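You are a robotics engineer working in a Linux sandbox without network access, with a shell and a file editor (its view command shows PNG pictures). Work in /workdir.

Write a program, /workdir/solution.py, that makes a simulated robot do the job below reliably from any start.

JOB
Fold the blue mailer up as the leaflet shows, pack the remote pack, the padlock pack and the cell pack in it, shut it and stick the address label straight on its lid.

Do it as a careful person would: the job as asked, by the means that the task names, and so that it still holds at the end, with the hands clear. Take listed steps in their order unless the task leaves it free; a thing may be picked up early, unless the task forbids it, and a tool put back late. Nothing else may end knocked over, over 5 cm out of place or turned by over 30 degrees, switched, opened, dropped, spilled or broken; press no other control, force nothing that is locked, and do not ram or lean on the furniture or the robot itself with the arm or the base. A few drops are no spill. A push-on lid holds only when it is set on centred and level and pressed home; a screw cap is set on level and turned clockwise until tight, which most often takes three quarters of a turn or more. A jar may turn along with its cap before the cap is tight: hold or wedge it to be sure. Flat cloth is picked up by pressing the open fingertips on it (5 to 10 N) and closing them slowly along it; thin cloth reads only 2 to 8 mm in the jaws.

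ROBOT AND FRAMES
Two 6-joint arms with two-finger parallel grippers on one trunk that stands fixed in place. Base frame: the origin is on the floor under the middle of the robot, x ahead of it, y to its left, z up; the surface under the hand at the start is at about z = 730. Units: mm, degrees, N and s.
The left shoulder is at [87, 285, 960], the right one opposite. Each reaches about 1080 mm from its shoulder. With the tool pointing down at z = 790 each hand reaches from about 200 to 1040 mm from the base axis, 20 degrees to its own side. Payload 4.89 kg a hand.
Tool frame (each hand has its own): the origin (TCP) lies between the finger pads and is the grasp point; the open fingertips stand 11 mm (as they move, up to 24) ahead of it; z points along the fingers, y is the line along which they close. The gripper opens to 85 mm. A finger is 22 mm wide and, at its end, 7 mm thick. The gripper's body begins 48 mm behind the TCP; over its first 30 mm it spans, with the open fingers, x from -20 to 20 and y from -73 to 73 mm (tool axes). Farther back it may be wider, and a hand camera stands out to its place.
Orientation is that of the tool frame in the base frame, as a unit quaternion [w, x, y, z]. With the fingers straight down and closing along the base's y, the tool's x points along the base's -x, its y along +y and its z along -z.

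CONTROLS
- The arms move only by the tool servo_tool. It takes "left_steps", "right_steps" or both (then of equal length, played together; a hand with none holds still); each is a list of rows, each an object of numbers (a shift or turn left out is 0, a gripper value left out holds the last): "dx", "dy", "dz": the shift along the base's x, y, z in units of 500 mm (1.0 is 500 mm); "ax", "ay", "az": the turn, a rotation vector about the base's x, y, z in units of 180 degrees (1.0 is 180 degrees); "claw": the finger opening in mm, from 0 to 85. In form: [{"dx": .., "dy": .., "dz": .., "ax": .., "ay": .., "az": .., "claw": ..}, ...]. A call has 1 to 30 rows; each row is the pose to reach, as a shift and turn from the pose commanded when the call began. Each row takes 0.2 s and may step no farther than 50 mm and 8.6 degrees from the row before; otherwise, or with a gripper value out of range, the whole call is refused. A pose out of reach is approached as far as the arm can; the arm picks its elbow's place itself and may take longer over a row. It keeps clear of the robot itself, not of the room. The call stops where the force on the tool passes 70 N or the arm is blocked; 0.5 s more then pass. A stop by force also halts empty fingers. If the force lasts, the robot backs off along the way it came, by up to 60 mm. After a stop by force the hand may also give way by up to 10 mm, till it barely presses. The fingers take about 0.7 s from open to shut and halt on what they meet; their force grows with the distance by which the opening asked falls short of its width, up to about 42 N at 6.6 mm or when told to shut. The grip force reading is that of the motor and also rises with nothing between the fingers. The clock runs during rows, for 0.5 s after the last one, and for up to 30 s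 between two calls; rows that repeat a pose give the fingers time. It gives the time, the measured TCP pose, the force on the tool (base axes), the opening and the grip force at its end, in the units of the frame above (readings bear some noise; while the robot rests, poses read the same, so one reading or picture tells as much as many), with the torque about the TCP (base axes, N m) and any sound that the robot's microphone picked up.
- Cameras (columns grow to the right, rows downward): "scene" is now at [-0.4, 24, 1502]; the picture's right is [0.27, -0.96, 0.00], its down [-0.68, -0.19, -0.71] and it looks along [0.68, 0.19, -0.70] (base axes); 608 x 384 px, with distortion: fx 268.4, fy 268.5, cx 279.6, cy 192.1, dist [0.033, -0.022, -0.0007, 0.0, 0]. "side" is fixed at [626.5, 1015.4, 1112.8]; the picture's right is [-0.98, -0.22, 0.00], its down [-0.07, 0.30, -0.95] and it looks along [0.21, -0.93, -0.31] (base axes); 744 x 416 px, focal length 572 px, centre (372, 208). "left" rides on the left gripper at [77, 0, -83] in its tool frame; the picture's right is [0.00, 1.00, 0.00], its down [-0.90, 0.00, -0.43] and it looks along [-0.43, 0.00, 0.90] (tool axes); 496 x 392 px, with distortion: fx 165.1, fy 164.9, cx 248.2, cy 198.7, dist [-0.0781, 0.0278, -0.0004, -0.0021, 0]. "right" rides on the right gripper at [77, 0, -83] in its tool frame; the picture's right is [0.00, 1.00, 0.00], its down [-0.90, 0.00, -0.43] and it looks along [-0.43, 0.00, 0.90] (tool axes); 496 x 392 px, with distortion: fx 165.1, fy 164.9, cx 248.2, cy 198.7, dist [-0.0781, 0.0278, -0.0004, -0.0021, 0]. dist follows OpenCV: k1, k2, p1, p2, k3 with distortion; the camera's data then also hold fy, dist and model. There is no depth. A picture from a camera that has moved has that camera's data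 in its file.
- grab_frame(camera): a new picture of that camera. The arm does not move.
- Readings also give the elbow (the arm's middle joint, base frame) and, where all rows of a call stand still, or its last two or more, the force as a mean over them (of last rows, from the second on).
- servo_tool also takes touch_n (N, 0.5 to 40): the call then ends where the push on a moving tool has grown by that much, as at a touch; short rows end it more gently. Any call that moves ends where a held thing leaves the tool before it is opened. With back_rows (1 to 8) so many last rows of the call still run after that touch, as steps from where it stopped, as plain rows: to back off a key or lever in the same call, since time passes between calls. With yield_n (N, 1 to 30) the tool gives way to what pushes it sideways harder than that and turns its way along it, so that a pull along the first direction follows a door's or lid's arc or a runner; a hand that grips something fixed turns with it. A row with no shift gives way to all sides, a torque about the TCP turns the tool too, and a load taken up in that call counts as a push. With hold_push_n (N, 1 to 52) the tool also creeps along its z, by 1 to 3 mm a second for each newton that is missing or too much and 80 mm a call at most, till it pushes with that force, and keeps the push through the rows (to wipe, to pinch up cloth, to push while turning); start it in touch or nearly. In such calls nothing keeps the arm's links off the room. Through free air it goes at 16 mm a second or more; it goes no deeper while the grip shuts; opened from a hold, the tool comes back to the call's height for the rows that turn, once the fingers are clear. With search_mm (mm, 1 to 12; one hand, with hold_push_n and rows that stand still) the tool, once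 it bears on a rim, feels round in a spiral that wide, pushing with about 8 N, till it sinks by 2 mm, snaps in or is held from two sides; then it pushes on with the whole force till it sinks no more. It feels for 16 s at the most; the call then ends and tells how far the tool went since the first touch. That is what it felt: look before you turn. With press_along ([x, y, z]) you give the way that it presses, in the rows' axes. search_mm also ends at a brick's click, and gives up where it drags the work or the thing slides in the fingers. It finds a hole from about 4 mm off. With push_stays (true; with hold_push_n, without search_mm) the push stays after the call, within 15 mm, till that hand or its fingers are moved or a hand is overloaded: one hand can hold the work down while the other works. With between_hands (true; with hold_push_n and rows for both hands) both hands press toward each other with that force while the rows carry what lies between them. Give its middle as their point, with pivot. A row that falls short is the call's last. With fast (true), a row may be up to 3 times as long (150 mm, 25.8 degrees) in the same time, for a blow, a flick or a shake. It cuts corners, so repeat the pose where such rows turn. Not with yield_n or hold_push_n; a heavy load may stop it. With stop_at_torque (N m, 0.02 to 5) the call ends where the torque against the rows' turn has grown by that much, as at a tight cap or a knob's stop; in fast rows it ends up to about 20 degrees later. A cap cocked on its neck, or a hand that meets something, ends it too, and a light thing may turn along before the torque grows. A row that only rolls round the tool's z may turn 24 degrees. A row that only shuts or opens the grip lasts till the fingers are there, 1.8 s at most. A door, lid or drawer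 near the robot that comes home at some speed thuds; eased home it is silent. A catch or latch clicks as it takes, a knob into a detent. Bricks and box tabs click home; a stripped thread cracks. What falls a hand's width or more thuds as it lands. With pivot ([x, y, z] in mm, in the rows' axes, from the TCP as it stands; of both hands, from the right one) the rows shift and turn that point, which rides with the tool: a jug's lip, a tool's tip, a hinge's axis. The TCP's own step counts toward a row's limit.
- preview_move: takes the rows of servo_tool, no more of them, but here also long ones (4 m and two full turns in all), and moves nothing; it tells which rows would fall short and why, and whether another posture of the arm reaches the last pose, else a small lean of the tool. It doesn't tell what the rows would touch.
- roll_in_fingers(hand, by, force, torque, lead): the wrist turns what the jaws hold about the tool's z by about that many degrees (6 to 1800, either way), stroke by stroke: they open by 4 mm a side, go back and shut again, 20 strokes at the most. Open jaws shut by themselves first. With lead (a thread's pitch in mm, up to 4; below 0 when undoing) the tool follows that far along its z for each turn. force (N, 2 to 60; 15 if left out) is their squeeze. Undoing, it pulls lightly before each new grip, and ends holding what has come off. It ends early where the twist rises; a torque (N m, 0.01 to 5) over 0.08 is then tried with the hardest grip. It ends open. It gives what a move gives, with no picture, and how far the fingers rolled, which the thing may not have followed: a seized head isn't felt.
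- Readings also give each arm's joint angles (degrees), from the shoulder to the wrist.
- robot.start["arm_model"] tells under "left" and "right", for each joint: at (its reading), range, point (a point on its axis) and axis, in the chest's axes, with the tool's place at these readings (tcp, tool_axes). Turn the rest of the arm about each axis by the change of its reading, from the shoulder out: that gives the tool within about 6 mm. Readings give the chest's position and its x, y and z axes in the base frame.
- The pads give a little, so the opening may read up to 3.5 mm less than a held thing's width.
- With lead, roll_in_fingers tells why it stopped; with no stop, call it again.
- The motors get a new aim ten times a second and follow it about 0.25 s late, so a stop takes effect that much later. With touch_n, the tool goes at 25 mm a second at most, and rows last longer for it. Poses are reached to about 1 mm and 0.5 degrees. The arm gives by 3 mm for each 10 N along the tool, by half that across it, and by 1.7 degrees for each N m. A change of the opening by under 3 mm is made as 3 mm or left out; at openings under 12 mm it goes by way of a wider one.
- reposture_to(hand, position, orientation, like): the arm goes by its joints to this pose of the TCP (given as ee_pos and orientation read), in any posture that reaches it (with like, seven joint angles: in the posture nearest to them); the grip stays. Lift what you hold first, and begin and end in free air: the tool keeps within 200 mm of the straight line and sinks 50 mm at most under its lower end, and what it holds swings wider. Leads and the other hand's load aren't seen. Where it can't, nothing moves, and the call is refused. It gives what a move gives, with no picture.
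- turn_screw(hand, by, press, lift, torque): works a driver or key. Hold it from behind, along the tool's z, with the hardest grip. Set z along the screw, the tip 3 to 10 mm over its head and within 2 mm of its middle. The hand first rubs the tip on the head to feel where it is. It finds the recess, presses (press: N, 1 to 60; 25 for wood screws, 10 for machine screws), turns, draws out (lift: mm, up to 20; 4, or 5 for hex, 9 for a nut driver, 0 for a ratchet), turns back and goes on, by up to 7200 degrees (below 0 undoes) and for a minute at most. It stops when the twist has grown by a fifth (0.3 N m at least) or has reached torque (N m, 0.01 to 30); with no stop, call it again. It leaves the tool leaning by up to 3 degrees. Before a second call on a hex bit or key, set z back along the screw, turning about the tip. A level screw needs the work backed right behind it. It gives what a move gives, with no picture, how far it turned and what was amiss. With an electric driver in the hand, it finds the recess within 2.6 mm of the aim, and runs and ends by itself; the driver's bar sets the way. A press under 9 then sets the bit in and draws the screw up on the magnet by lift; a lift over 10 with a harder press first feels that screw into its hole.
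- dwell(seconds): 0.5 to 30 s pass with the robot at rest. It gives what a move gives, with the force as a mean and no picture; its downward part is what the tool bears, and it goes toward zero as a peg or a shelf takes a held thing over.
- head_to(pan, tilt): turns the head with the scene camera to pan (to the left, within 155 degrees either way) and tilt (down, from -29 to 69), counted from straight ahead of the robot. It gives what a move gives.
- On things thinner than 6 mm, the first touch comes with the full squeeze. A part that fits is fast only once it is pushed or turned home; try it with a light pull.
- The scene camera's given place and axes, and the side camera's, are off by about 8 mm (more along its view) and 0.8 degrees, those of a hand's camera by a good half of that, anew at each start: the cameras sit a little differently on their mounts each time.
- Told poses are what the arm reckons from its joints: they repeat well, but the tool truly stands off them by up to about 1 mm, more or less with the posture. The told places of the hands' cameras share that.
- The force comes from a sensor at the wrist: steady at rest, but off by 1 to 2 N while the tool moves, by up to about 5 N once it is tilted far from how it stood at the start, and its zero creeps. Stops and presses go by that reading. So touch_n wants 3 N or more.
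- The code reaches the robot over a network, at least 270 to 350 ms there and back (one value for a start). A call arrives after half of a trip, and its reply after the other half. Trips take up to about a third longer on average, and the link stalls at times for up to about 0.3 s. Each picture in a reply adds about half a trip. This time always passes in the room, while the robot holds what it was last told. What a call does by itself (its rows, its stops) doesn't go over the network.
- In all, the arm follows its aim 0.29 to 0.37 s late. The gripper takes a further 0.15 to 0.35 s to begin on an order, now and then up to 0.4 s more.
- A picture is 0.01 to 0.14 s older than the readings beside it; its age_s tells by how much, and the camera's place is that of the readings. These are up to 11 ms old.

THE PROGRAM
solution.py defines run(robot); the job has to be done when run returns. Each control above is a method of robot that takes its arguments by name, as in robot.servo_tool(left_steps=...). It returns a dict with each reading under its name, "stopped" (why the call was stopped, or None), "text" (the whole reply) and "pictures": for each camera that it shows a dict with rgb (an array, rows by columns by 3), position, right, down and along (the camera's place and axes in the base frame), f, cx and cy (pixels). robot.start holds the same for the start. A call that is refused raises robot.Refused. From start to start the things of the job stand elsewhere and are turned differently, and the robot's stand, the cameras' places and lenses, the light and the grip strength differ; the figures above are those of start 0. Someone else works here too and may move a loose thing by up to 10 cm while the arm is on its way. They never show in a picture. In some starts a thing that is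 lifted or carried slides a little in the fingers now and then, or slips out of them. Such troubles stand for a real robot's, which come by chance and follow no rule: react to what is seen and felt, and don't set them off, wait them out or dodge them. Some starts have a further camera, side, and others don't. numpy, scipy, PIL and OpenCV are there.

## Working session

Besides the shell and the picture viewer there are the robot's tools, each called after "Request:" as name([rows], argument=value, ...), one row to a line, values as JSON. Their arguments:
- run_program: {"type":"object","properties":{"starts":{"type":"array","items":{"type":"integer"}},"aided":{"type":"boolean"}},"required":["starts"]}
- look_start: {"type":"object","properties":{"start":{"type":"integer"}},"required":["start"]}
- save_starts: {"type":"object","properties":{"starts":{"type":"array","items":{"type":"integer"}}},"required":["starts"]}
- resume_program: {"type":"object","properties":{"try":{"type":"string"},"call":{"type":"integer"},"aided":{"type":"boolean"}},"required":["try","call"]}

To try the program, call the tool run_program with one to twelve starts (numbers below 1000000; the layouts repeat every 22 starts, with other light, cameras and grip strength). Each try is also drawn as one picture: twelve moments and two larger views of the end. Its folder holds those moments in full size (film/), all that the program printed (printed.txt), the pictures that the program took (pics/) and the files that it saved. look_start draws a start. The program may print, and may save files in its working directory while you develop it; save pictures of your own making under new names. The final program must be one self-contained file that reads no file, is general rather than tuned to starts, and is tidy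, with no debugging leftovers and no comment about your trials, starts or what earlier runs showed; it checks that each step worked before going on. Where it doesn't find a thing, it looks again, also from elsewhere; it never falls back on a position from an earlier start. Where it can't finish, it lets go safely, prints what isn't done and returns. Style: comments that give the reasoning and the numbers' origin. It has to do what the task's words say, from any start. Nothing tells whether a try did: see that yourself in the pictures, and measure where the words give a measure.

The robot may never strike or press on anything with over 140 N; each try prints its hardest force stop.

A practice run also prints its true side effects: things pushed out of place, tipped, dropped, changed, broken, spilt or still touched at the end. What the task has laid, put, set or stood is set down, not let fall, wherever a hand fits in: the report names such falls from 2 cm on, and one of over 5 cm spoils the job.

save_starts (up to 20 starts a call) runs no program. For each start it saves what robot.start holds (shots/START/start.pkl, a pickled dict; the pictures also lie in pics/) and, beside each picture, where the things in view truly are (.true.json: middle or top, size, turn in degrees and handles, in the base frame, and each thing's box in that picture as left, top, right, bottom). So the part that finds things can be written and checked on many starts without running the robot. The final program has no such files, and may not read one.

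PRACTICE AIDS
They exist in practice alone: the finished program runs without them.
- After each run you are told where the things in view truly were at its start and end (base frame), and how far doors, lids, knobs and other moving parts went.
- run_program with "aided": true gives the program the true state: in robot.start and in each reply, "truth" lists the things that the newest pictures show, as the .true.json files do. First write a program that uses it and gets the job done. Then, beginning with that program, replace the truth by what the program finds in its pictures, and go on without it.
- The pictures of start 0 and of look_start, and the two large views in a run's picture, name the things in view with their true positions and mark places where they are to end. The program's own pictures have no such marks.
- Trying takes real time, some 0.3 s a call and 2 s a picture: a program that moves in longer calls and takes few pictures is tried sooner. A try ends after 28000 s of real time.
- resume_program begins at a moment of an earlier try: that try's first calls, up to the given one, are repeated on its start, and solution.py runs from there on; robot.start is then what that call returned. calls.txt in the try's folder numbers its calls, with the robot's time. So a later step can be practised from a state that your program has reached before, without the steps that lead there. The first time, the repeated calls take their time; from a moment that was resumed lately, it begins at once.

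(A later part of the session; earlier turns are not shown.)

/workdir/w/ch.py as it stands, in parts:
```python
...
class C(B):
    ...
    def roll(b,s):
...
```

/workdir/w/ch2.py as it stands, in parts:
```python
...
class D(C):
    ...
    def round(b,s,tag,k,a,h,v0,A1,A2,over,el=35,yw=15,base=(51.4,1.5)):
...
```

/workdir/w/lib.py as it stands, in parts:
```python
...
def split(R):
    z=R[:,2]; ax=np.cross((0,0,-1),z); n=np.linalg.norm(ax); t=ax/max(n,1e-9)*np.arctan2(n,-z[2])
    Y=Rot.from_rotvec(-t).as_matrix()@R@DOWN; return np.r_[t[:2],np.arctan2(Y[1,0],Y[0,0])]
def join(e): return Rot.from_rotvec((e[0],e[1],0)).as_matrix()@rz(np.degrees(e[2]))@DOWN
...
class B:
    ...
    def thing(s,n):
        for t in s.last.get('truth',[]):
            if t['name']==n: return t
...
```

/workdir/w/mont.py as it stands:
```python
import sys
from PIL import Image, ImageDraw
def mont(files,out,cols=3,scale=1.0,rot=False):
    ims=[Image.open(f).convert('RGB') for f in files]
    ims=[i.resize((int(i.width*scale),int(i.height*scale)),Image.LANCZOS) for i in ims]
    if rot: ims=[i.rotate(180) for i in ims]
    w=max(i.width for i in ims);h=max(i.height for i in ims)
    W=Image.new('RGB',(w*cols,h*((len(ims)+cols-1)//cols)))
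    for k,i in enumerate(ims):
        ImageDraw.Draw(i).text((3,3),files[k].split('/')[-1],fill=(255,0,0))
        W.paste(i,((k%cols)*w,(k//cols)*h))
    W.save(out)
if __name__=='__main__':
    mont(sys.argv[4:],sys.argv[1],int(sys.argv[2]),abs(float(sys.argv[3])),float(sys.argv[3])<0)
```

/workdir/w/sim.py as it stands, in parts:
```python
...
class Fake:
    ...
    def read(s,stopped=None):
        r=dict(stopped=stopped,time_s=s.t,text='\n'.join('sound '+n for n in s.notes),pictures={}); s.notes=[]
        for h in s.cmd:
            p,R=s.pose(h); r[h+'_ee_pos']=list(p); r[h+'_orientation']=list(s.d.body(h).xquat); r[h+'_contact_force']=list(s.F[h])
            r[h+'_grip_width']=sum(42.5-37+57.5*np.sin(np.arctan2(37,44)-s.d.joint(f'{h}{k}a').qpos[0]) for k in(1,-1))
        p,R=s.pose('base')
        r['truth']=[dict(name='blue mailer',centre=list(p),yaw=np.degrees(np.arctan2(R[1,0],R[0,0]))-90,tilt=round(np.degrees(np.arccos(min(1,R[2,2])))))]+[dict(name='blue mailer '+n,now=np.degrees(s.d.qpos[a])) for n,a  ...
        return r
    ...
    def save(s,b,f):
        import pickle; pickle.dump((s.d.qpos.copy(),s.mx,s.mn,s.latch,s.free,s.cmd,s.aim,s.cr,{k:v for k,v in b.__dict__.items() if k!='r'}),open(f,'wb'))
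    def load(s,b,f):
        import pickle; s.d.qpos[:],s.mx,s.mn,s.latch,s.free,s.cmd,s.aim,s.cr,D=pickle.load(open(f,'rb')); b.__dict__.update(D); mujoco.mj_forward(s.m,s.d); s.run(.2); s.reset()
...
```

View /workdir/w/m.jpg

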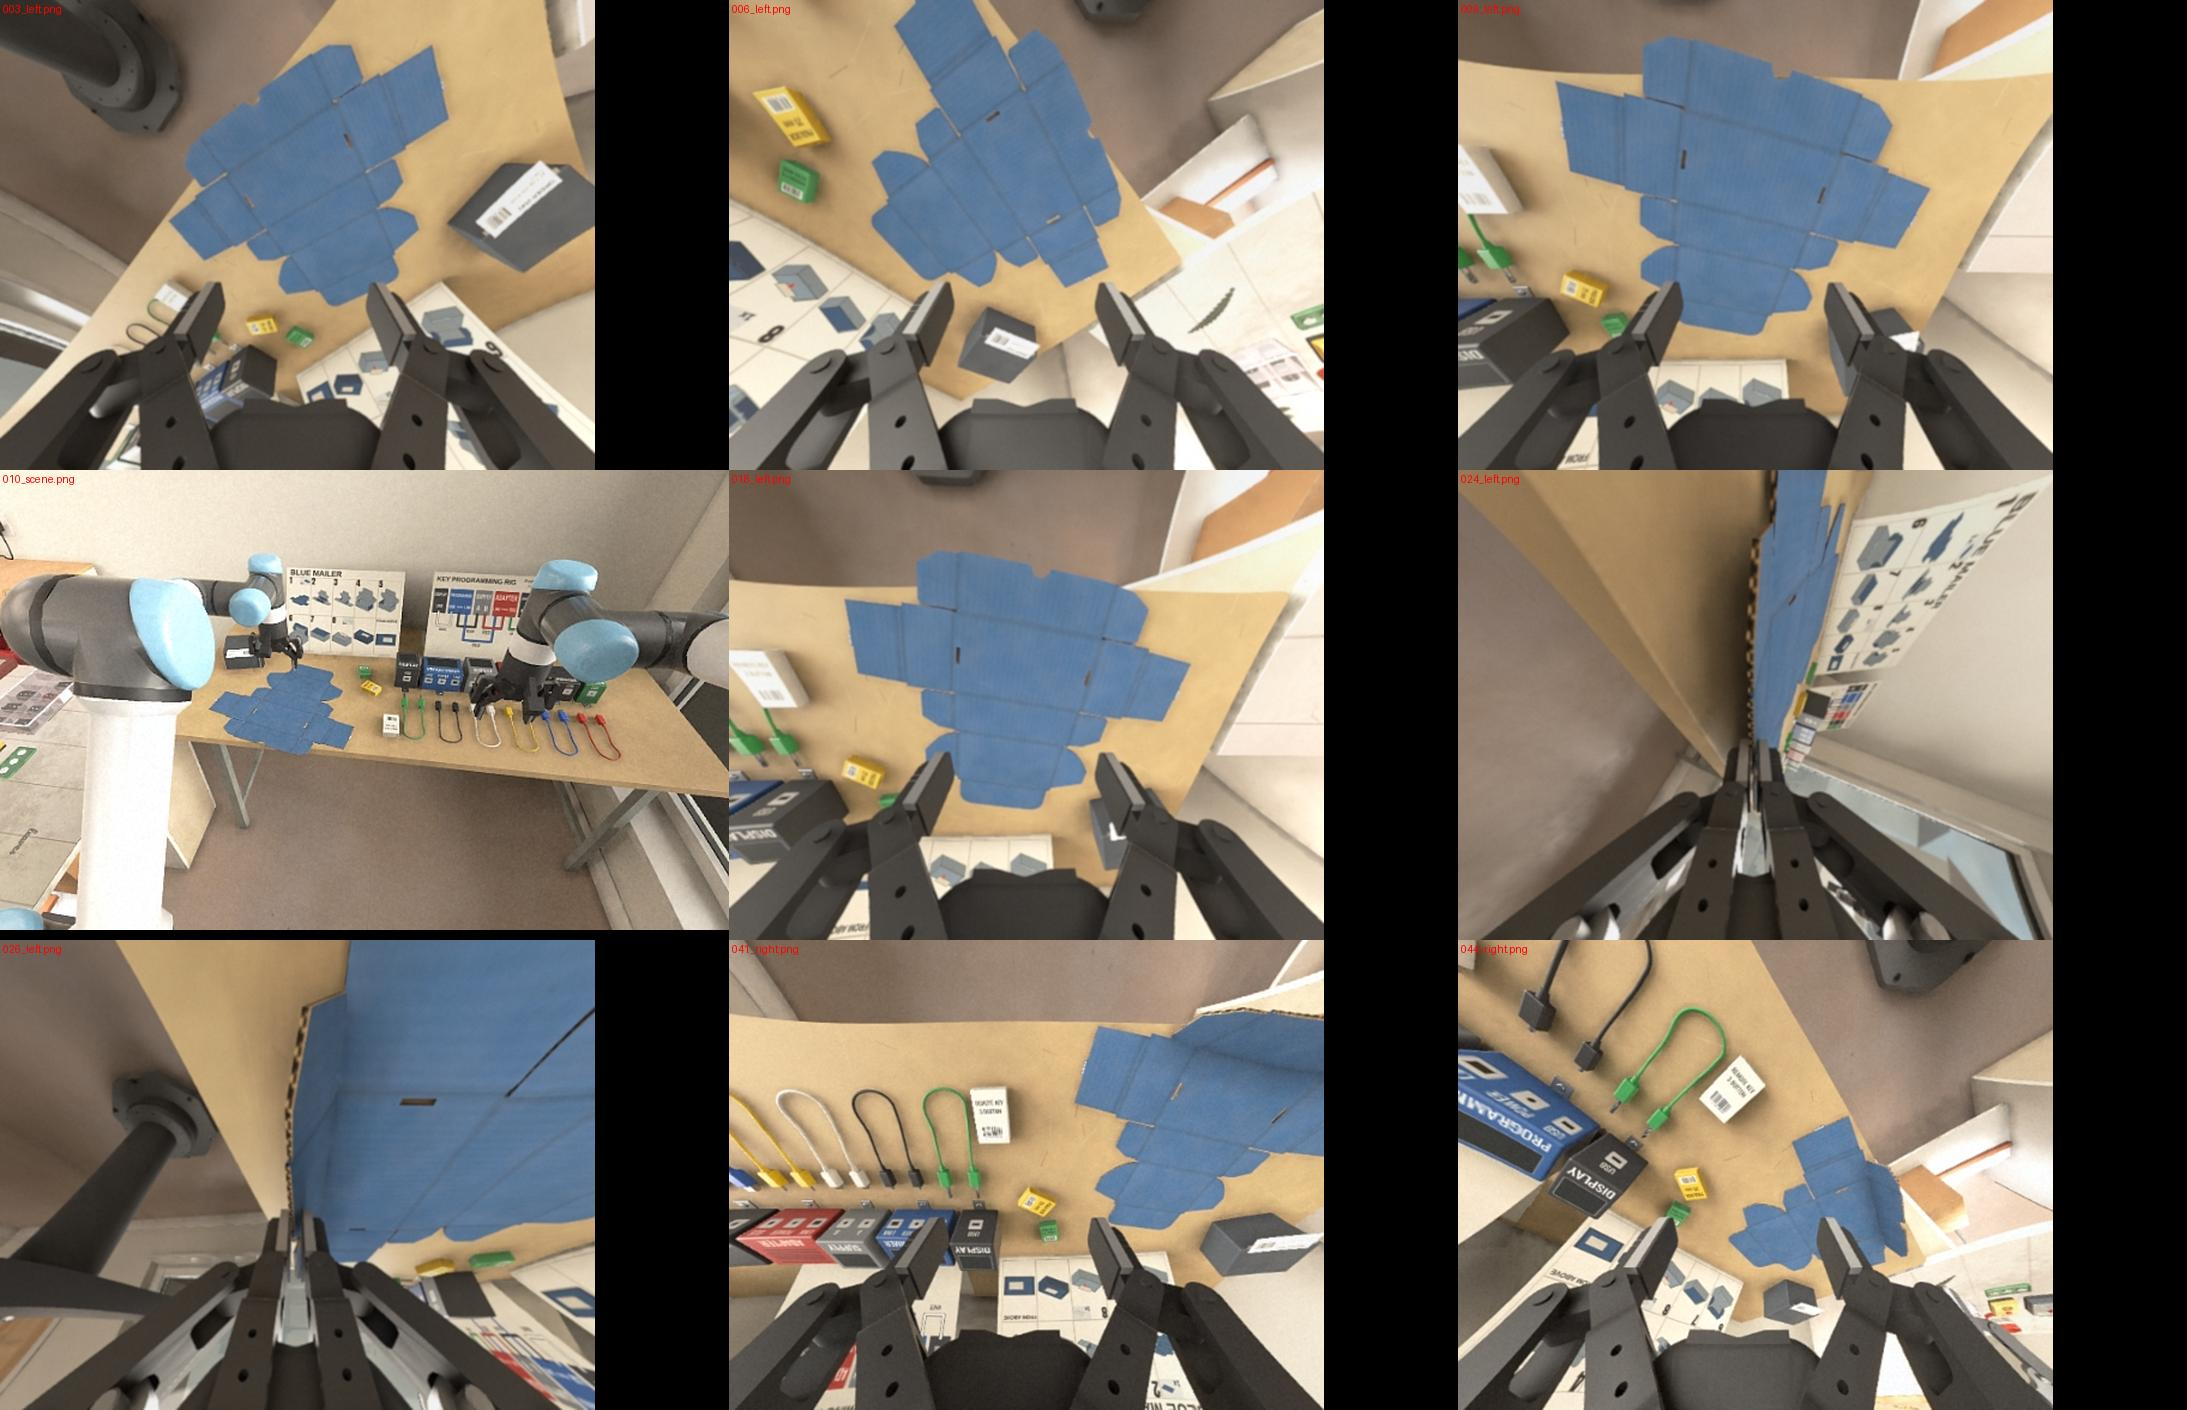

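```bash
cd /workdir; python - <<'E'
import json,glob,pickle,numpy as np
for n in range(22):
    T={}
    for f in glob.glob(f'shots/{n}/pics/*.true.json'):
        d=json.load(open(f)); d=d if isinstance(d,list) else d['things']
        for t in d: T[t['name']]=t
    s=pickle.load(open(f'shots/{n}/start.pkl','rb'))
    m=T['blue mailer']
    print(n,m['centre'],m['size'],[ (k[:3],T[k]['centre'],T[k]['size']) for k in T if k.endswith('pack') and not k.startswith('goal')][:1],s['left_ee_pos'],s['right_ee_pos'],list(s['pictures']),s['pictures']['left']['f'])
print(s.keys()); print(T.keys()); print(T['blue mailer']); print([T[k] for k in T if 'goal' in k])
E
python w/mont.py w/m.jpg 6 0.6 $(for i in $(seq 0 21); do echo shots/$i/pics/000_left.png; done)
```

```text
0 [742.0, 211.0, 731.0] [186.0, 103.0, 3.0] [('rem', [671.0, 32.0, 739.0], [46.0, 76.0, 18.0])] [544.1, 378.8, 1030.4] [579.3, -143.5, 978.4] ['scene', 'right', 'left', 'side'] 165.1
1 [754.0, 283.0, 731.0] [186.0, 103.0, 3.0] [('rem', [760.0, -53.0, 739.0], [46.0, 76.0, 18.0])] [521.1, 414.5, 993.2] [620.4, -109.7, 1014.5] ['scene', 'right', 'left', 'side'] 165.1
2 [773.0, 171.0, 731.0] [186.0, 103.0, 3.0] [('rem', [723.0, -89.0, 739.0], [46.0, 76.0, 18.0])] [549.0, 391.2, 965.7] [548.5, -117.0, 993.2] ['scene', 'right', 'left', 'side'] 165.1
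3 [752.0, 160.0, 731.0] [186.0, 103.0, 3.0] [('rem', [691.0, -87.0, 739.0], [46.0, 76.0, 18.0])] [622.4, 384.0, 983.2] [555.0, -211.2, 973.6] ['scene', 'right', 'left', 'side'] 165.1
4 [753.0, 316.0, 731.0] [186.0, 103.0, 3.0] [('rem', [691.0, 101.0, 739.0], [46.0, 76.0, 18.0])] [496.3, 375.9, 1041.9] [553.7, -88.8, 976.2] ['scene', 'right', 'left', 'side'] 165.1
5 [705.0, 253.0, 731.0] [186.0, 103.0, 3.0] [('rem', [650.0, 16.0, 739.0], [46.0, 76.0, 18.0])] [611.9, 527.6, 981.5] [554.9, -78.1, 1019.9] ['scene', 'right', 'left', 'side'] 165.1
6 [719.0, 258.0, 731.0] [186.0, 103.0, 3.0] [('rem', [674.0, -10.0, 739.0], [46.0, 76.0, 18.0])] [472.9, 416.3, 969.0] [558.6, -46.3, 1019.6] ['scene', 'right', 'left', 'side'] 165.1
7 [721.0, 291.0, 731.0] [186.0, 103.0, 3.0] [('rem', [668.0, -15.0, 739.0], [46.0, 76.0, 18.0])] [552.8, 403.3, 966.6] [591.4, -126.0, 1033.0] ['scene', 'right', 'left', 'side'] 165.1
8 [745.0, 193.0, 731.0] [186.0, 103.0, 3.0] [('rem', [668.0, -13.0, 739.0], [46.0, 76.0, 18.0])] [607.5, 324.7, 992.9] [609.6, -217.2, 1061.4] ['scene', 'right', 'left', 'side'] 165.1
9 [778.0, 244.0, 731.0] [186.0, 103.0, 3.0] [('rem', [716.0, -25.0, 739.0], [46.0, 76.0, 18.0])] [670.6, 445.4, 1015.3] [552.9, -93.8, 1026.9] ['scene', 'right', 'left', 'side'] 165.1
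10 [697.0, 234.0, 731.0] [186.0, 103.0, 3.0] [('rem', [682.0, -34.0, 739.0], [46.0, 76.0, 18.0])] [620.1, 506.9, 1064.0] [555.5, -75.3, 1041.8] ['scene', 'right', 'left', 'side'] 165.1
11 [698.0, 237.0, 731.0] [186.0, 103.0, 3.0] [('rem', [667.0, -30.0, 739.0], [46.0, 76.0, 18.0])] [619.8, 438.4, 1067.1] [557.5, -54.8, 1062.9] ['scene', 'right', 'left', 'side'] 165.1
12 [761.0, 234.0, 731.0] [186.0, 103.0, 3.0] [('rem', [730.0, -49.0, 739.0], [46.0, 76.0, 18.0])] [556.7, 412.9, 1053.7] [557.5, -58.7, 1018.8] ['scene', 'right', 'left', 'side'] 165.1
13 [765.0, 232.0, 731.0] [186.0, 103.0, 3.0] [('rem', [977.0, -37.0, 739.0], [46.0, 76.0, 18.0])] [547.8, 314.8, 1040.2] [553.4, -89.4, 1071.3] ['scene', 'right', 'left', 'side'] 165.1
14 [731.0, 232.0, 731.0] [186.0, 103.0, 3.0] [('rem', [713.0, -38.0, 739.0], [46.0, 76.0, 18.0])] [673.4, 404.4, 984.1] [556.7, -64.1, 1058.2] ['scene', 'right', 'left', 'side'] 165.1
15 [774.0, 244.0, 731.0] [186.0, 103.0, 3.0] [('rem', [752.0, -38.0, 739.0], [46.0, 76.0, 18.0])] [558.7, 382.8, 1001.9] [550.1, -105.1, 1046.7] ['scene', 'right', 'left', 'side'] 165.1
16 [787.0, 301.0, 731.0] [186.0, 103.0, 3.0] [('rem', [729.0, 35.0, 739.0], [46.0, 76.0, 18.0])] [492.9, 426.0, 1012.2] [560.1, -27.9, 1016.6] ['scene', 'right', 'left', 'side'] 165.1
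17 [799.0, 290.0, 731.0] [186.0, 103.0, 3.0] [('rem', [695.0, 24.0, 739.0], [46.0, 76.0, 18.0])] [450.7, 395.0, 1061.4] [555.5, -73.5, 1026.5] ['scene', 'right', 'left', 'side'] 165.1
18 [720.0, 237.0, 731.0] [186.0, 103.0, 3.0] [('rem', [879.0, 20.0, 739.0], [46.0, 76.0, 18.0])] [628.2, 360.3, 965.9] [552.5, -97.8, 1030.2] ['scene', 'right', 'left', 'side'] 165.1
19 [736.0, 186.0, 731.0] [186.0, 103.0, 3.0] [('rem', [688.0, -94.0, 739.0], [46.0, 76.0, 18.0])] [501.3, 324.1, 983.0] [554.2, -81.7, 1038.9] ['scene', 'right', 'left', 'side'] 165.1
20 [759.0, 250.0, 731.0] [186.0, 103.0, 3.0] [('rem', [705.0, -30.0, 739.0], [46.0, 76.0, 18.0])] [603.7, 476.9, 1063.8] [592.2, -136.2, 1070.3] ['scene', 'right', 'left', 'side'] 165.1
21 [820.0, 278.0, 731.0] [186.0, 103.0, 3.0] [('rem', [927.0, 103.0, 739.0], [46.0, 76.0, 18.0])] [597.5, 394.1, 1011.6] [554.3, -82.2, 1069.0] ['scene', 'right', 'left', 'side'] 165.1
dict_keys(['stopped', 'text', 'time_s', 'left_ee_pos', 'left_orientation', 'left_contact_force', 'left_ft_torque', 'left_grip_width', 'left_grip_force', 'left_joint angles', 'left_elbow', 'right_ee_pos', 'right_orientation', 'right_contact_force', 'right_ft_torque', 'right_grip_width', 'right_grip_force', 'right_joint angles', 'right_elbow', 'chest position', 'chest axes', 'head pan, tilt', 'pictures', 'arm_model'])
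dict_keys(['blue mailer', 'remote pack', 'blue mailer inside', 'padlock pack', 'cell pack', 'address label', 'blue mailer left front ear', 'blue mailer front wall', 'blue mailer left outer wall', 'blue mailer left wall top', 'blue mailer left inner wall', 'blue mailer right front ear', 'green lead', 'black lead', 'blue mailer left back ear', 'blue mailer right outer wall'])
{'name': 'blue mailer', 'centre': [820.0, 278.0, 731.0], 'size': [186.0, 103.0, 3.0], 'yaw': -94.0, 'tilt': 0, 'foot_top_z': [730.0, 733.0], 'box': [170, 220, 241, 254]}
[]
```

View /workdir/w/m.jpg

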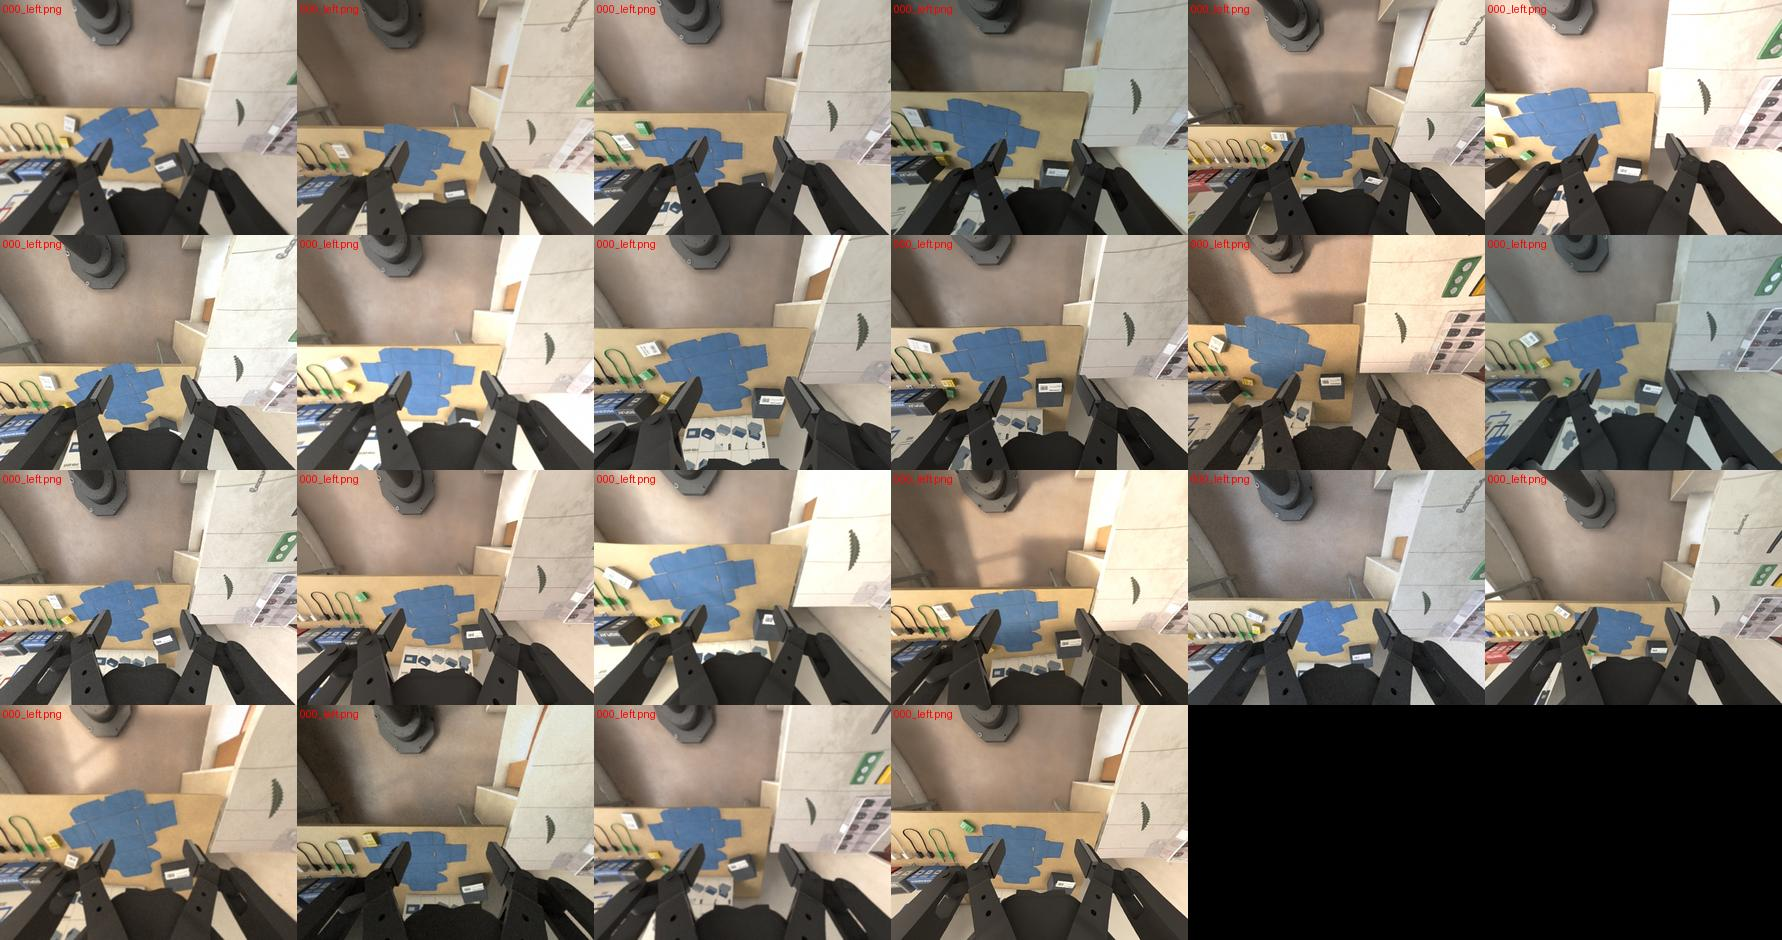

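```bash
cd /workdir
mkdir -p p; cat > p/1_geo.py <<'E'
import re

import cv2
import numpy as np
from scipy.spatial.transform import Rotation

# ---------------------------------------------------------------- geometry

TABLE = 730.0                       # height of the table top, from the task
DOWN = np.diag([-1.0, 1.0, -1.0])   # fingers down, closing along y, camera on the robot's side
MIRROR = np.diag([1.0, -1.0, 1.0])
LEFT, RIGHT = 1, -1                 # a hand, or a side of the mailer, by the sign of its y
FRONT, BACK = -1, 1
NAME = {LEFT: 'left', RIGHT: 'right'}


class Trouble(Exception):
    """A step that did not work."""


def vec(*x):
    return np.array(x, float)


def sind(a):
    return np.sin(np.radians(a))


def cosd(a):
    return np.cos(np.radians(a))


def heading(a):
    return vec(cosd(a), sind(a))


def bearing(d):
    return np.degrees(np.arctan2(d[1], d[0]))


def wrap(a, period=360):
    return (a + period / 2) % period - period / 2


def rx(a):
    return np.array([[1, 0, 0], [0, cosd(a), -sind(a)], [0, sind(a), cosd(a)]])


def ry(a):
    return np.array([[cosd(a), 0, sind(a)], [0, 1, 0], [-sind(a), 0, cosd(a)]])


def rz(a):
    return np.array([[cosd(a), -sind(a), 0], [sind(a), cosd(a), 0], [0, 0, 1]])


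def pointing(z, x):
    """The tool orientation with the fingers along z and the camera's side toward x."""
    z = vec(*z) / np.linalg.norm(z)
    x = vec(*x) - z * (z @ vec(*x))
    x /= np.linalg.norm(x)
    return np.c_[x, np.cross(z, x), z]


def rectangle(u0, u1, v0, v1):
    return [(u0, v0), (u1, v0), (u1, v1), (u0, v1)]


def rim(corners, pitch=6):
    """Points along a polygon's edges (clear of its corners) and the edges' directions."""
    corners = np.array(corners, float)
    points, along = [], []
    for a, b in zip(corners, np.roll(corners, -1, axis=0)):
        length = np.linalg.norm(b - a)
        n = max(1, int(round(length / pitch)))
        points += [a + (b - a) * (k + .5) / n for k in range(n)]
        along += [(b - a) / length] * n
    return np.array(points), np.array(along)


class Face:
    """A flat piece of a thing, in its own plane z = 0; it is `thick` thick."""

    def __init__(self, corners, thick=0.0, pitch=6):
        corners = np.c_[np.array(corners, float), np.zeros(len(corners))]
        self.thick = thick
        self.points, self.along = rim(corners, pitch)
        # Edges are drawn in short pieces because the lens bends them.
        self.outline = np.vstack([np.linspace(a, b, int(np.linalg.norm(b - a) / 20) + 1, endpoint=False)
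                                  for a, b in zip(corners, np.roll(corners, -1, axis=0))])


def placed(state):
    """Rotation and origin of a thing from its state (a dict with x, y, yaw and perhaps z, roll, pitch)."""
    return (rz(state['yaw']) @ ry(state.get('pitch', 0)) @ rx(state.get('roll', 0)),
            vec(state['x'], state['y'], TABLE + state.get('z', 0)))


class Block:
    """A cuboid that stands on its state's place, its length along its own x."""

    def __init__(self, length, width, height):
        self.size = length, width, height
        a, b = length / 2, width / 2
        self.parts = [(Face(rectangle(-a, a, -b, b), pitch=3), np.eye(3), vec(0, 0, height))]
        if height > 1:
            for k in (1, -1):
                self.parts += [(Face(rectangle(-a, a, 0, height), pitch=3), rx(90), vec(0, k * b, 0)),
                               (Face(rectangle(-b, b, 0, height), pitch=3), rz(90) @ rx(90), vec(k * a, 0, 0))]

    def faces(self, state):
        R, p = placed(state)
        return [(face, R @ Q, p + R @ q) for face, Q, q in self.parts]


# The mailer's own frame: u from the front wall toward the lid, v to the left, w up from the table,
# the origin under the middle of the bottom. All sizes were measured on the flat blank.
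BOARD = 3.0          # thickness; creases lie in the middle of it
HALF_U = 51.4        # front and back creases
HALF_V = 93.4        # side creases
EAR_V = 89.8         # ear creases
WING_V = 81.8        # wing creases
WALL = 62.4          # height of the walls above their creases
STRIP = 6.6          # width of the strip between outer and inner side wall
LID = 99.0           # from the lid's crease to the tuck's


class Mailer:
    """The blank as a tree of panels. A state holds each crease's angle under the panel's name."""

    def __init__(self):
        self.panels = []
        self.add('bottom', None, (0, 0), None, rectangle(-HALF_U, HALF_U, -HALF_V, HALF_V))
        self.add('front', 'bottom', (-HALF_U, 0), ry,
                 [(0, -EAR_V), (0, EAR_V), (-62, EAR_V), (-62, 9), (-52, 6), (-52, -6), (-62, -9), (-62, -EAR_V)])
        self.add('back', 'bottom', (HALF_U, 0), lambda a: ry(-a), rectangle(0, WALL, -EAR_V, EAR_V))
        self.add('lid', 'back', (WALL, 0), lambda a: ry(-a), rectangle(0, LID, -WING_V, WING_V))
        self.add('tuck', 'lid', (LID, 0), lambda a: ry(-a),
                 [(0, -77), (40, -77), (53, -71), (59, -57), (59, 57), (53, 71), (40, 77), (0, 77)])
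        for s in (LEFT, RIGHT):
            def side(name, parent, at, corners, s=s):
                self.add((name, s), parent, (0, s * at), lambda a: rx(s * a), [(u, s * v) for u, v in corners])
            ear = [(3.6, 0), (3.2, 42), (5, 46), (43, 46), (58.2, 22), (58.5, 0)]
            side('front ear', 'front', EAR_V, [(-u, v) for u, v in ear])
            side('back ear', 'back', EAR_V, ear)
            side('wing', 'lid', WING_V, [(2, 0), (5, 14), (14, 29), (28, 43), (46.5, 53.5), (76, 53.5), (95, 0)])
            side('outer', 'bottom', HALF_V, rectangle(-52.5, 52.5, 0, 63))
            side('strip', ('outer', s), 63, rectangle(-48.7, 48.7, 0, STRIP))
            side('inner', ('strip', s), STRIP, [(-48.7, 0), (48.7, 0), (45, 61.2), (-45, 61.2)])

    def add(self, name, parent, at, hinge, corners):
        self.panels.append((name, parent, vec(*at, 0), hinge, Face(corners, BOARD)))

    def faces(self, state):
        R, p = placed(state)
        frames = {'bottom': (R, p + R[:, 2] * BOARD / 2)}
        for name, parent, at, hinge, _ in self.panels[1:]:
            R, p = frames[parent]
            frames[name] = R @ hinge(state.get(name, 0)), p + R @ at
        return [(face, *frames[name]) for name, _, _, _, face in self.panels]


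MAILER = Mailer()
E
cat > p/2_vision.py <<'E'


# ---------------------------------------------------------------- seeing

def sample(image, xy):
    """Bilinear look-up at an array of (column, row) places; places off the picture give NaN."""
    flat = np.float32(xy).reshape(-1, 2)
    n = len(flat)
    flat = np.resize(flat, (n // 1024 + 1, 1024, 2))       # remap takes no very long rows
    out = cv2.remap(image, flat, None, cv2.INTER_LINEAR, borderMode=cv2.BORDER_CONSTANT, borderValue=(np.nan,) * 4)
    return out.reshape(-1, *image.shape[2:])[:n].reshape(*xy.shape[:-1], *image.shape[2:])


class View:
    """One picture. `mount` is the error of the camera's told place (mm, degrees; camera axes)."""

    def __init__(self, camera, picture, mount):
        self.camera, self.mount = camera, mount
        self.rgb = np.float32(picture['rgb'])
        self.told = vec(*picture['position']), np.array([picture[k] for k in ('right', 'down', 'along')], float).T
        self.focal = vec(picture['f'], picture.get('fy', picture['f']))
        self.centre = vec(picture['cx'], picture['cy'])
        self.dist = picture.get('dist', [0] * 5)
        self.bright = self.rgb.max(axis=2)
        red, _, blue = cv2.split(self.rgb)
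        self.blue = blue - red

    def pose(self):
        p, R = self.told
        return p + R @ self.mount[:3], R @ Rotation.from_rotvec(np.radians(self.mount[3:])).as_matrix()

    def project(self, points):
        p, R = self.pose()
        q = (points - p) @ R
        x, y = (q[..., k] / np.maximum(q[..., 2], 1) for k in (0, 1))
        k1, k2, p1, p2, k3 = self.dist
        r2 = np.minimum(x * x + y * y, 6)                   # the lens model only holds within the picture
        g = 1 + r2 * (k1 + r2 * (k2 + r2 * k3))
        return np.stack([x * g + 2 * p1 * x * y + p2 * (r2 + 2 * x * x),
                         y * g + p1 * (r2 + 2 * y * y) + 2 * p2 * x * y], -1) * self.focal + self.centre

    def mask(self, faces):
        """Where these faces would show."""
        mask = np.zeros(self.bright.shape, np.uint8)
        for face, R, p in faces:
            xy = self.project(face.outline @ R.T + p + self.skin(face, R, p))
            cv2.fillPoly(mask, [np.int32(np.clip(xy, -4000, 4000) * 16)], 1, shift=4)
        return np.float32(mask)

    def skin(self, face, R, p):
        """From a board's middle to the side of it that the camera sees (its cut edges aren't blue)."""
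        return R[:, 2] * np.sign(R[:, 2] @ (self.told[0] - p)) * face.thick / 2

    def rim_points(self, faces):
        return np.vstack([face.points @ R.T + p + self.skin(face, R, p) for face, R, p in faces])

    def silhouette(self, faces):
        """Which rim points lie on the outline in this picture, their pixels and the outward normals there."""
        points = self.rim_points(faces)
        xy = self.project(points)
        tangent = self.project(points + np.vstack([face.along @ R.T for face, R, _ in faces])) - xy
        normal = tangent[:, ::-1] * (1, -1) / np.maximum(np.linalg.norm(tangent, axis=1), 1e-6)[:, None]
        mask = self.mask(faces)
        ahead, behind = (sum(sample(mask, xy + k * d * normal) for d in (1.7, 3, 4.5)) / 3 for k in (1, -1))
        index = np.flatnonzero((np.minimum(ahead, behind) < .1) & (np.maximum(ahead, behind) > .7))
        return index, xy[index], (normal * np.sign(behind - ahead)[:, None])[index]


def steps_near(view, shade, xy, normal, reach):
    """For each outline point, the nearest strong drop of `shade` along its normal: offsets (px) and
    whether one was found. A drop to near black is a gripper in front of the thing, not its edge."""
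    t = np.arange(-reach - 3, reach + 3.1, .5)
    line = xy[:, None] + t[:, None] * normal[:, None]
    level, bright = np.nan_to_num(sample(shade, line), nan=.5), np.nan_to_num(sample(view.bright, line))
    drop = level[:, 3:-9] - level[:, 9:-3]
    best = np.argmax(drop * (1 - .4 * np.abs(t[6:-6]) / reach), axis=1)
    rows = np.arange(len(xy))[:, None]
    window = level[rows, best[:, None] + np.arange(13)]
    inner, outer = window[:, :2].mean(axis=1), window[:, -2:].mean(axis=1)
    # The area under the normalised profile places the edge to a fraction of a pixel.
    filled = np.clip((window[:, 2:-2] - outer[:, None]) / np.maximum(inner - outer, 1e-3)[:, None], 0, 1)
    offset = t[best + 6] + (filled.sum(axis=1) - 4.5) * .5
    light = bright[rows, best[:, None] + vec(0, 12).astype(int)]
    return offset, (inner - outer > .35) & (inner > .6) & (light[:, 1] > .62 * light[:, 0])


def fit(shape, state, views, shades, spread, mounts=(), reaches=(8, 5, 3, 2, 2)):
    """Refine a state till the shape's outline lies on the edges in the views.

    shades: one picture per view that is about 1 on the thing and 0 off it. spread: the keys of the state
    that are free, with how far each may be off. mounts: camera mount errors to refine along with it.
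    Returns the state and the share of the outline that met an edge within a pixel."""
    keys, start = list(spread), dict(state)
    sigma = np.r_[[spread[k] for k in keys], MOUNT_SPREAD * len(mounts)]
    prior = np.r_[[start.get(k, 0) for k in keys], np.zeros(6 * len(mounts))]
    x = np.r_[prior[:len(keys)], np.ravel(mounts)]

    def apply(x):
        for i, mount in enumerate(mounts):
            mount[:] = x[len(keys) + 6 * i:][:6]
        return {**start, **dict(zip(keys, x))}

    share = 0.0
    for reach in reaches:
        faces, marks, total = shape.faces(apply(x)), [], 0
        for view, shade in zip(views, shades):
            index, xy, normal = view.silhouette(faces)
            offset, found = steps_near(view, shade, xy, normal, reach)
            marks.append((view, index[found], (xy + offset[:, None] * normal)[found], normal[found]))
            total += len(index)

        def misses(x):
            faces = shape.faces(apply(x))
            return np.concatenate([((view.project(view.rim_points(faces)[index]) - edge) * normal).sum(axis=1)
                                   for view, index, edge, normal in marks])

        miss = misses(x)
        if len(miss) < 12:
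            return apply(x), 0.0
        slope = np.stack([(misses(x + .05 * e) - miss) / .05 for e in np.eye(len(x))], axis=1)
        step = np.zeros(len(x))
        for _ in range(6):
            # Cauchy weights drop false edges; neighbouring points err together, hence only a quarter each.
            weight = .25 / (1 + ((miss + slope @ step) / (.3 * reach)) ** 2) ** 2
            step = -np.linalg.solve(slope.T @ (slope * weight[:, None]) + np.diag(sigma ** -2.),
                                    slope.T @ (weight * miss) + (x - prior) / sigma ** 2)
        x = x + step
        share = np.sum(np.abs(miss + slope @ step) < 1) / total
    return apply(x), share


MOUNT_SPREAD = [4, 4, 4, .5, .5, .5]    # the task's figures for a hand camera (mm, degrees)


def search(shape, state, views, shades, span, turns):
    """The best place within `span` mm of the state and at one of these turns from it: where the shade is
    high just inside the outline and low just outside it. Returns the state and that contrast (0 to 1)."""
    pitch = max(3, span / 20)
    grid = np.arange(-span, span + 1, pitch)
    shifts = np.stack([*np.meshgrid(grid, grid), np.zeros((len(grid),) * 2)], -1).reshape(-1, 1, 3)
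    shades = [cv2.GaussianBlur(np.clip(shade, 0, 1), (0, 0), 1) for shade in shades]
    best = -1, state
    for turn in turns:
        turned = {**state, 'yaw': state['yaw'] + turn}
        faces, score, count = shape.faces(turned), np.zeros(len(shifts)), 1
        for view, shade in zip(views, shades):
            index, _, normal = view.silhouette(faces)
            every = len(index) // 70 + 1
            if len(index):
                xy = view.project(view.rim_points(faces)[index[::every]] + shifts)
                gap = normal[::every] * (2 + pitch / 3)
                score += np.nansum(sample(shade, xy - gap) - sample(shade, xy + gap), axis=1)
                count += len(gap)
        k = np.argmax(score)
        if score[k] / count > best[0]:
            best = score[k] / count, {**turned, 'x': state['x'] + shifts[k, 0, 0], 'y': state['y'] + shifts[k, 0, 1]}
    return best[1], best[0]


def blueness(view):
    """About 1 on the mailer, whether lit or shaded, and 0 on the table; the table is warm and the board is
    the only large cold thing."""
    tint = view.blue / (cv2.GaussianBlur(view.bright, (0, 0), 2) + 15)
    return np.float32((tint + .2) / .62)
E
cat > w/vt.py <<'E'
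import sys,json,glob,time; import numpy as np,cv2
np.set_printoptions(precision=2,suppress=True,linewidth=200)
for f in sorted(glob.glob('/workdir/p/[0-9]*.py')): exec(open(f).read())
def pic(f):
    c=json.load(open(f.replace('.png','.json'))); c['rgb']=cv2.imread(f)[:,:,::-1].copy(); return c
def truth(n):
    T={}
    for f in glob.glob(f'/workdir/shots/{n%22}/pics/*.true.json'):
        d=json.load(open(f)); d=d if isinstance(d,list) else d['things']
        for t in d: T[t['name']]=t
    return T
def overlay(view,things,k=2):
    im=cv2.resize(np.uint8(view.rgb)[:,:,::-1],None,fx=k,fy=k,interpolation=cv2.INTER_CUBIC)
    for shape,state in things:
        i,xy,n=view.silhouette(shape.faces(state))
        for p in xy: cv2.circle(im,(int((p[0]+.5)*k),int((p[1]+.5)*k)),1,(0,0,255),-1)
    return im
def sheet(I,cols,f='/workdir/w/m.jpg'):
    h=max(i.shape[0] for i in I); w=max(i.shape[1] for i in I)
    I=[cv2.copyMakeBorder(i,0,h-i.shape[0],0,w-i.shape[1],0) for i in I]; I=I+[I[0]*0]*(-len(I)%cols)
    cv2.imwrite(f,np.vstack([np.hstack(I[i:i+cols]) for i in range(0,len(I),cols)]))
fs=lambda s:' '.join(f'{k if isinstance(k,str) else k[0]+"LR"[k[1]<0]}={v:.1f}' for k,v in s.items())
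E
cat > w/v1.py <<'E'
exec(open('/workdir/w/vt.py').read())
O=[]
for n in (1,7,12,18,20):
    d=f'/workdir/runs/025_start{n}/pics/'; m=np.zeros(6); T=truth(n)['blue mailer']
    V0=[View(c,pic(d+f'000_{c}.png'),np.zeros(6)) for c in('scene','left')]
    t=time.time(); s,sc=search(MAILER,dict(x=760,y=230,yaw=0),V0,[blueness(v) for v in V0],200,range(-48,49,6)); t1=time.time()-t
    V=[View('left',pic(f),m) for f in sorted(glob.glob(d+'*left.png'))[1:4]]; S=[blueness(v) for v in V]
    s1,q1=fit(MAILER,s,V,S,dict(x=20,y=20,yaw=10),reaches=(12,8,5))
    s2,q=fit(MAILER,s1,V,S,dict(x=20,y=20,yaw=10),[m],reaches=(5,4,3,2,2))
    print(n,T['centre'],T['yaw']+90,'|',fs(s),round(sc,2),'|',fs(s1),'|',fs(s2),round(q,2),m,round(t1,1),round(time.time()-t,1))
    u,v=np.meshgrid(np.arange(290,-130,-1/3),np.arange(240,-240,-1/3),indexing='ij'); R,p=placed(s2); P=np.stack([u,v,0*u+3],-1)@R.T+p
    O+=[sample(x.rgb,x.project(P)) for x in V]
im=np.nanmedian(np.array(O+[o[:,::-1] for o in O]),axis=0); im=np.uint8(np.nan_to_num(im))[:,:,::-1].copy(); np.save('/workdir/w/blank.npy',im)
for f,R,p in MAILER.faces(dict(x=0,y=0,yaw=0)):
    for q in f.points@R.T+p: im[int(round((290-q[0])*3)),int(round((240-q[1])*3))]=(0,0,255); cv2.circle(im,(int(round((240-q[1])*3)),int(round((290-q[0])*3))),1,(0,0,255),-1)
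cv2.imwrite('/workdir/w/m.jpg',im[:,:760])
E
python w/v1.py
```

```text
bash:  6202 Killed                     python w/v1.py
```

View /workdir/w/m.jpg

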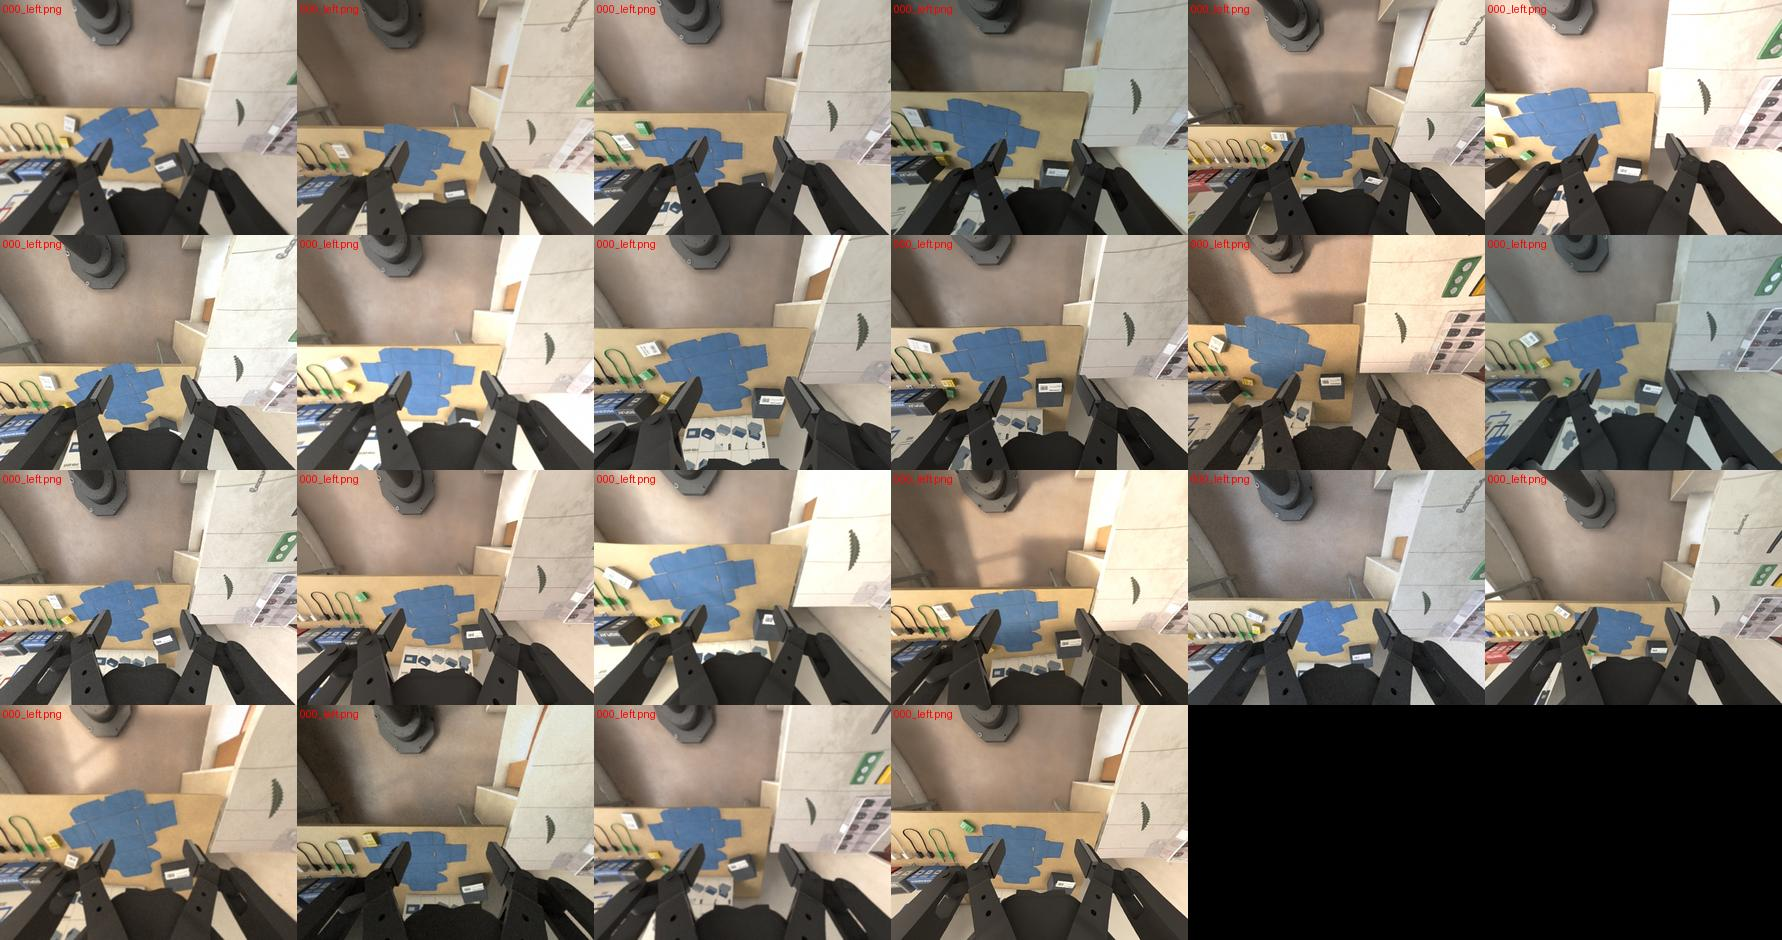

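```bash
cd /workdir; cat > w/v1.py <<'E'
exec(open('/workdir/w/vt.py').read())
acc=0;cnt=0
for n in (1,7,12,18,20):
    d=f'/workdir/runs/025_start{n}/pics/'; m=np.zeros(6); T=truth(n)['blue mailer']
    V0=[View(c,pic(d+f'000_{c}.png'),np.zeros(6)) for c in('scene','left')]
    t=time.time(); s,sc=search(MAILER,dict(x=760,y=230,yaw=0),V0,[blueness(v) for v in V0],200,range(-48,49,6)); t1=time.time()-t
    V=[View('left',pic(f),m) for f in sorted(glob.glob(d+'*left.png'))[1:4]]; S=[blueness(v) for v in V]
    s1,q1=fit(MAILER,s,V,S,dict(x=20,y=20,yaw=10),reaches=(12,8,5))
    s2,q=fit(MAILER,s1,V,S,dict(x=20,y=20,yaw=10),[m],reaches=(5,4,3,2,2))
    print(n,T['centre'],T['yaw']+90,'|',fs(s),round(sc,2),'|',fs(s1),'|',fs(s2),round(q,2),m,round(t1,1),round(time.time()-t,1),flush=True)
    u,v=np.meshgrid(np.arange(290,-130,-1/3),np.arange(240,-240.1,-1/3),indexing='ij'); R,p=placed(s2); P=np.stack([u,v,0*u+3],-1)@R.T+p
    for x in V:
        o=sample(x.rgb,x.project(P))
        for o in (o,o[:,::-1]):
            ok=np.nan_to_num(o.max(2,keepdims=True))>75; acc=acc+np.where(ok,o,0); cnt=cnt+np.float32(ok)
im=np.uint8(acc/np.maximum(cnt,1))[:,:,::-1].copy(); np.save('/workdir/w/blank.npy',im)
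for f,R,p in MAILER.faces(dict(x=0,y=0,yaw=0)):
    for q in f.points@R.T+p: cv2.circle(im,(int(round((240-q[1])*3)),int(round((290-q[0])*3))),1,(0,0,255),-1)
cv2.imwrite('/workdir/w/m.jpg',im[:,:760])
E
rm w/m.jpg; /usr/bin/time -f '%M kB' python w/v1.py 2>&1 || python w/v1.py
```

```text
bash: line 308: /usr/bin/time: No such file or directory
1 [754.0, 283.0, 731.0] -14.0 | x=760.0 y=280.0 yaw=-12.0 0.78 | x=757.2 y=278.8 yaw=-14.1 | x=754.1 y=282.9 yaw=-14.2 0.91 [ 1.15 -5.05  2.58  0.14  0.21  0.09] 0.5 0.7
7 [721.0, 291.0, 731.0] -2.0 | x=730.0 y=290.0 yaw=0.0 0.75 | x=719.0 y=290.7 yaw=-2.0 | x=721.0 y=291.5 yaw=-2.0 0.91 [ 0.62 -0.97 -0.94 -0.67  0.06  0.02] 0.3 0.5
12 [761.0, 234.0, 731.0] 16.0 | x=760.0 y=230.0 yaw=18.0 0.87 | x=762.4 y=232.3 yaw=16.0 | x=759.2 y=235.1 yaw=16.1 0.92 [ 3.18 -5.44 -0.65 -0.37  0.11  0.02] 0.4 0.5
18 [720.0, 237.0, 731.0] 15.0 | x=730.0 y=230.0 yaw=18.0 0.64 | x=720.3 y=235.5 yaw=15.4 | x=720.8 y=235.4 yaw=15.4 0.91 [-0.28  1.42 -3.33 -0.21  0.1   0.05] 0.3 0.5
20 [759.0, 250.0, 731.0] 3.0 | x=760.0 y=240.0 yaw=6.0 0.83 | x=758.0 y=248.1 yaw=2.9 | x=759.5 y=249.2 yaw=2.9 0.9 [ 1.27 -1.66  7.64 -0.33  0.24  0.1 ] 0.3 0.5
```

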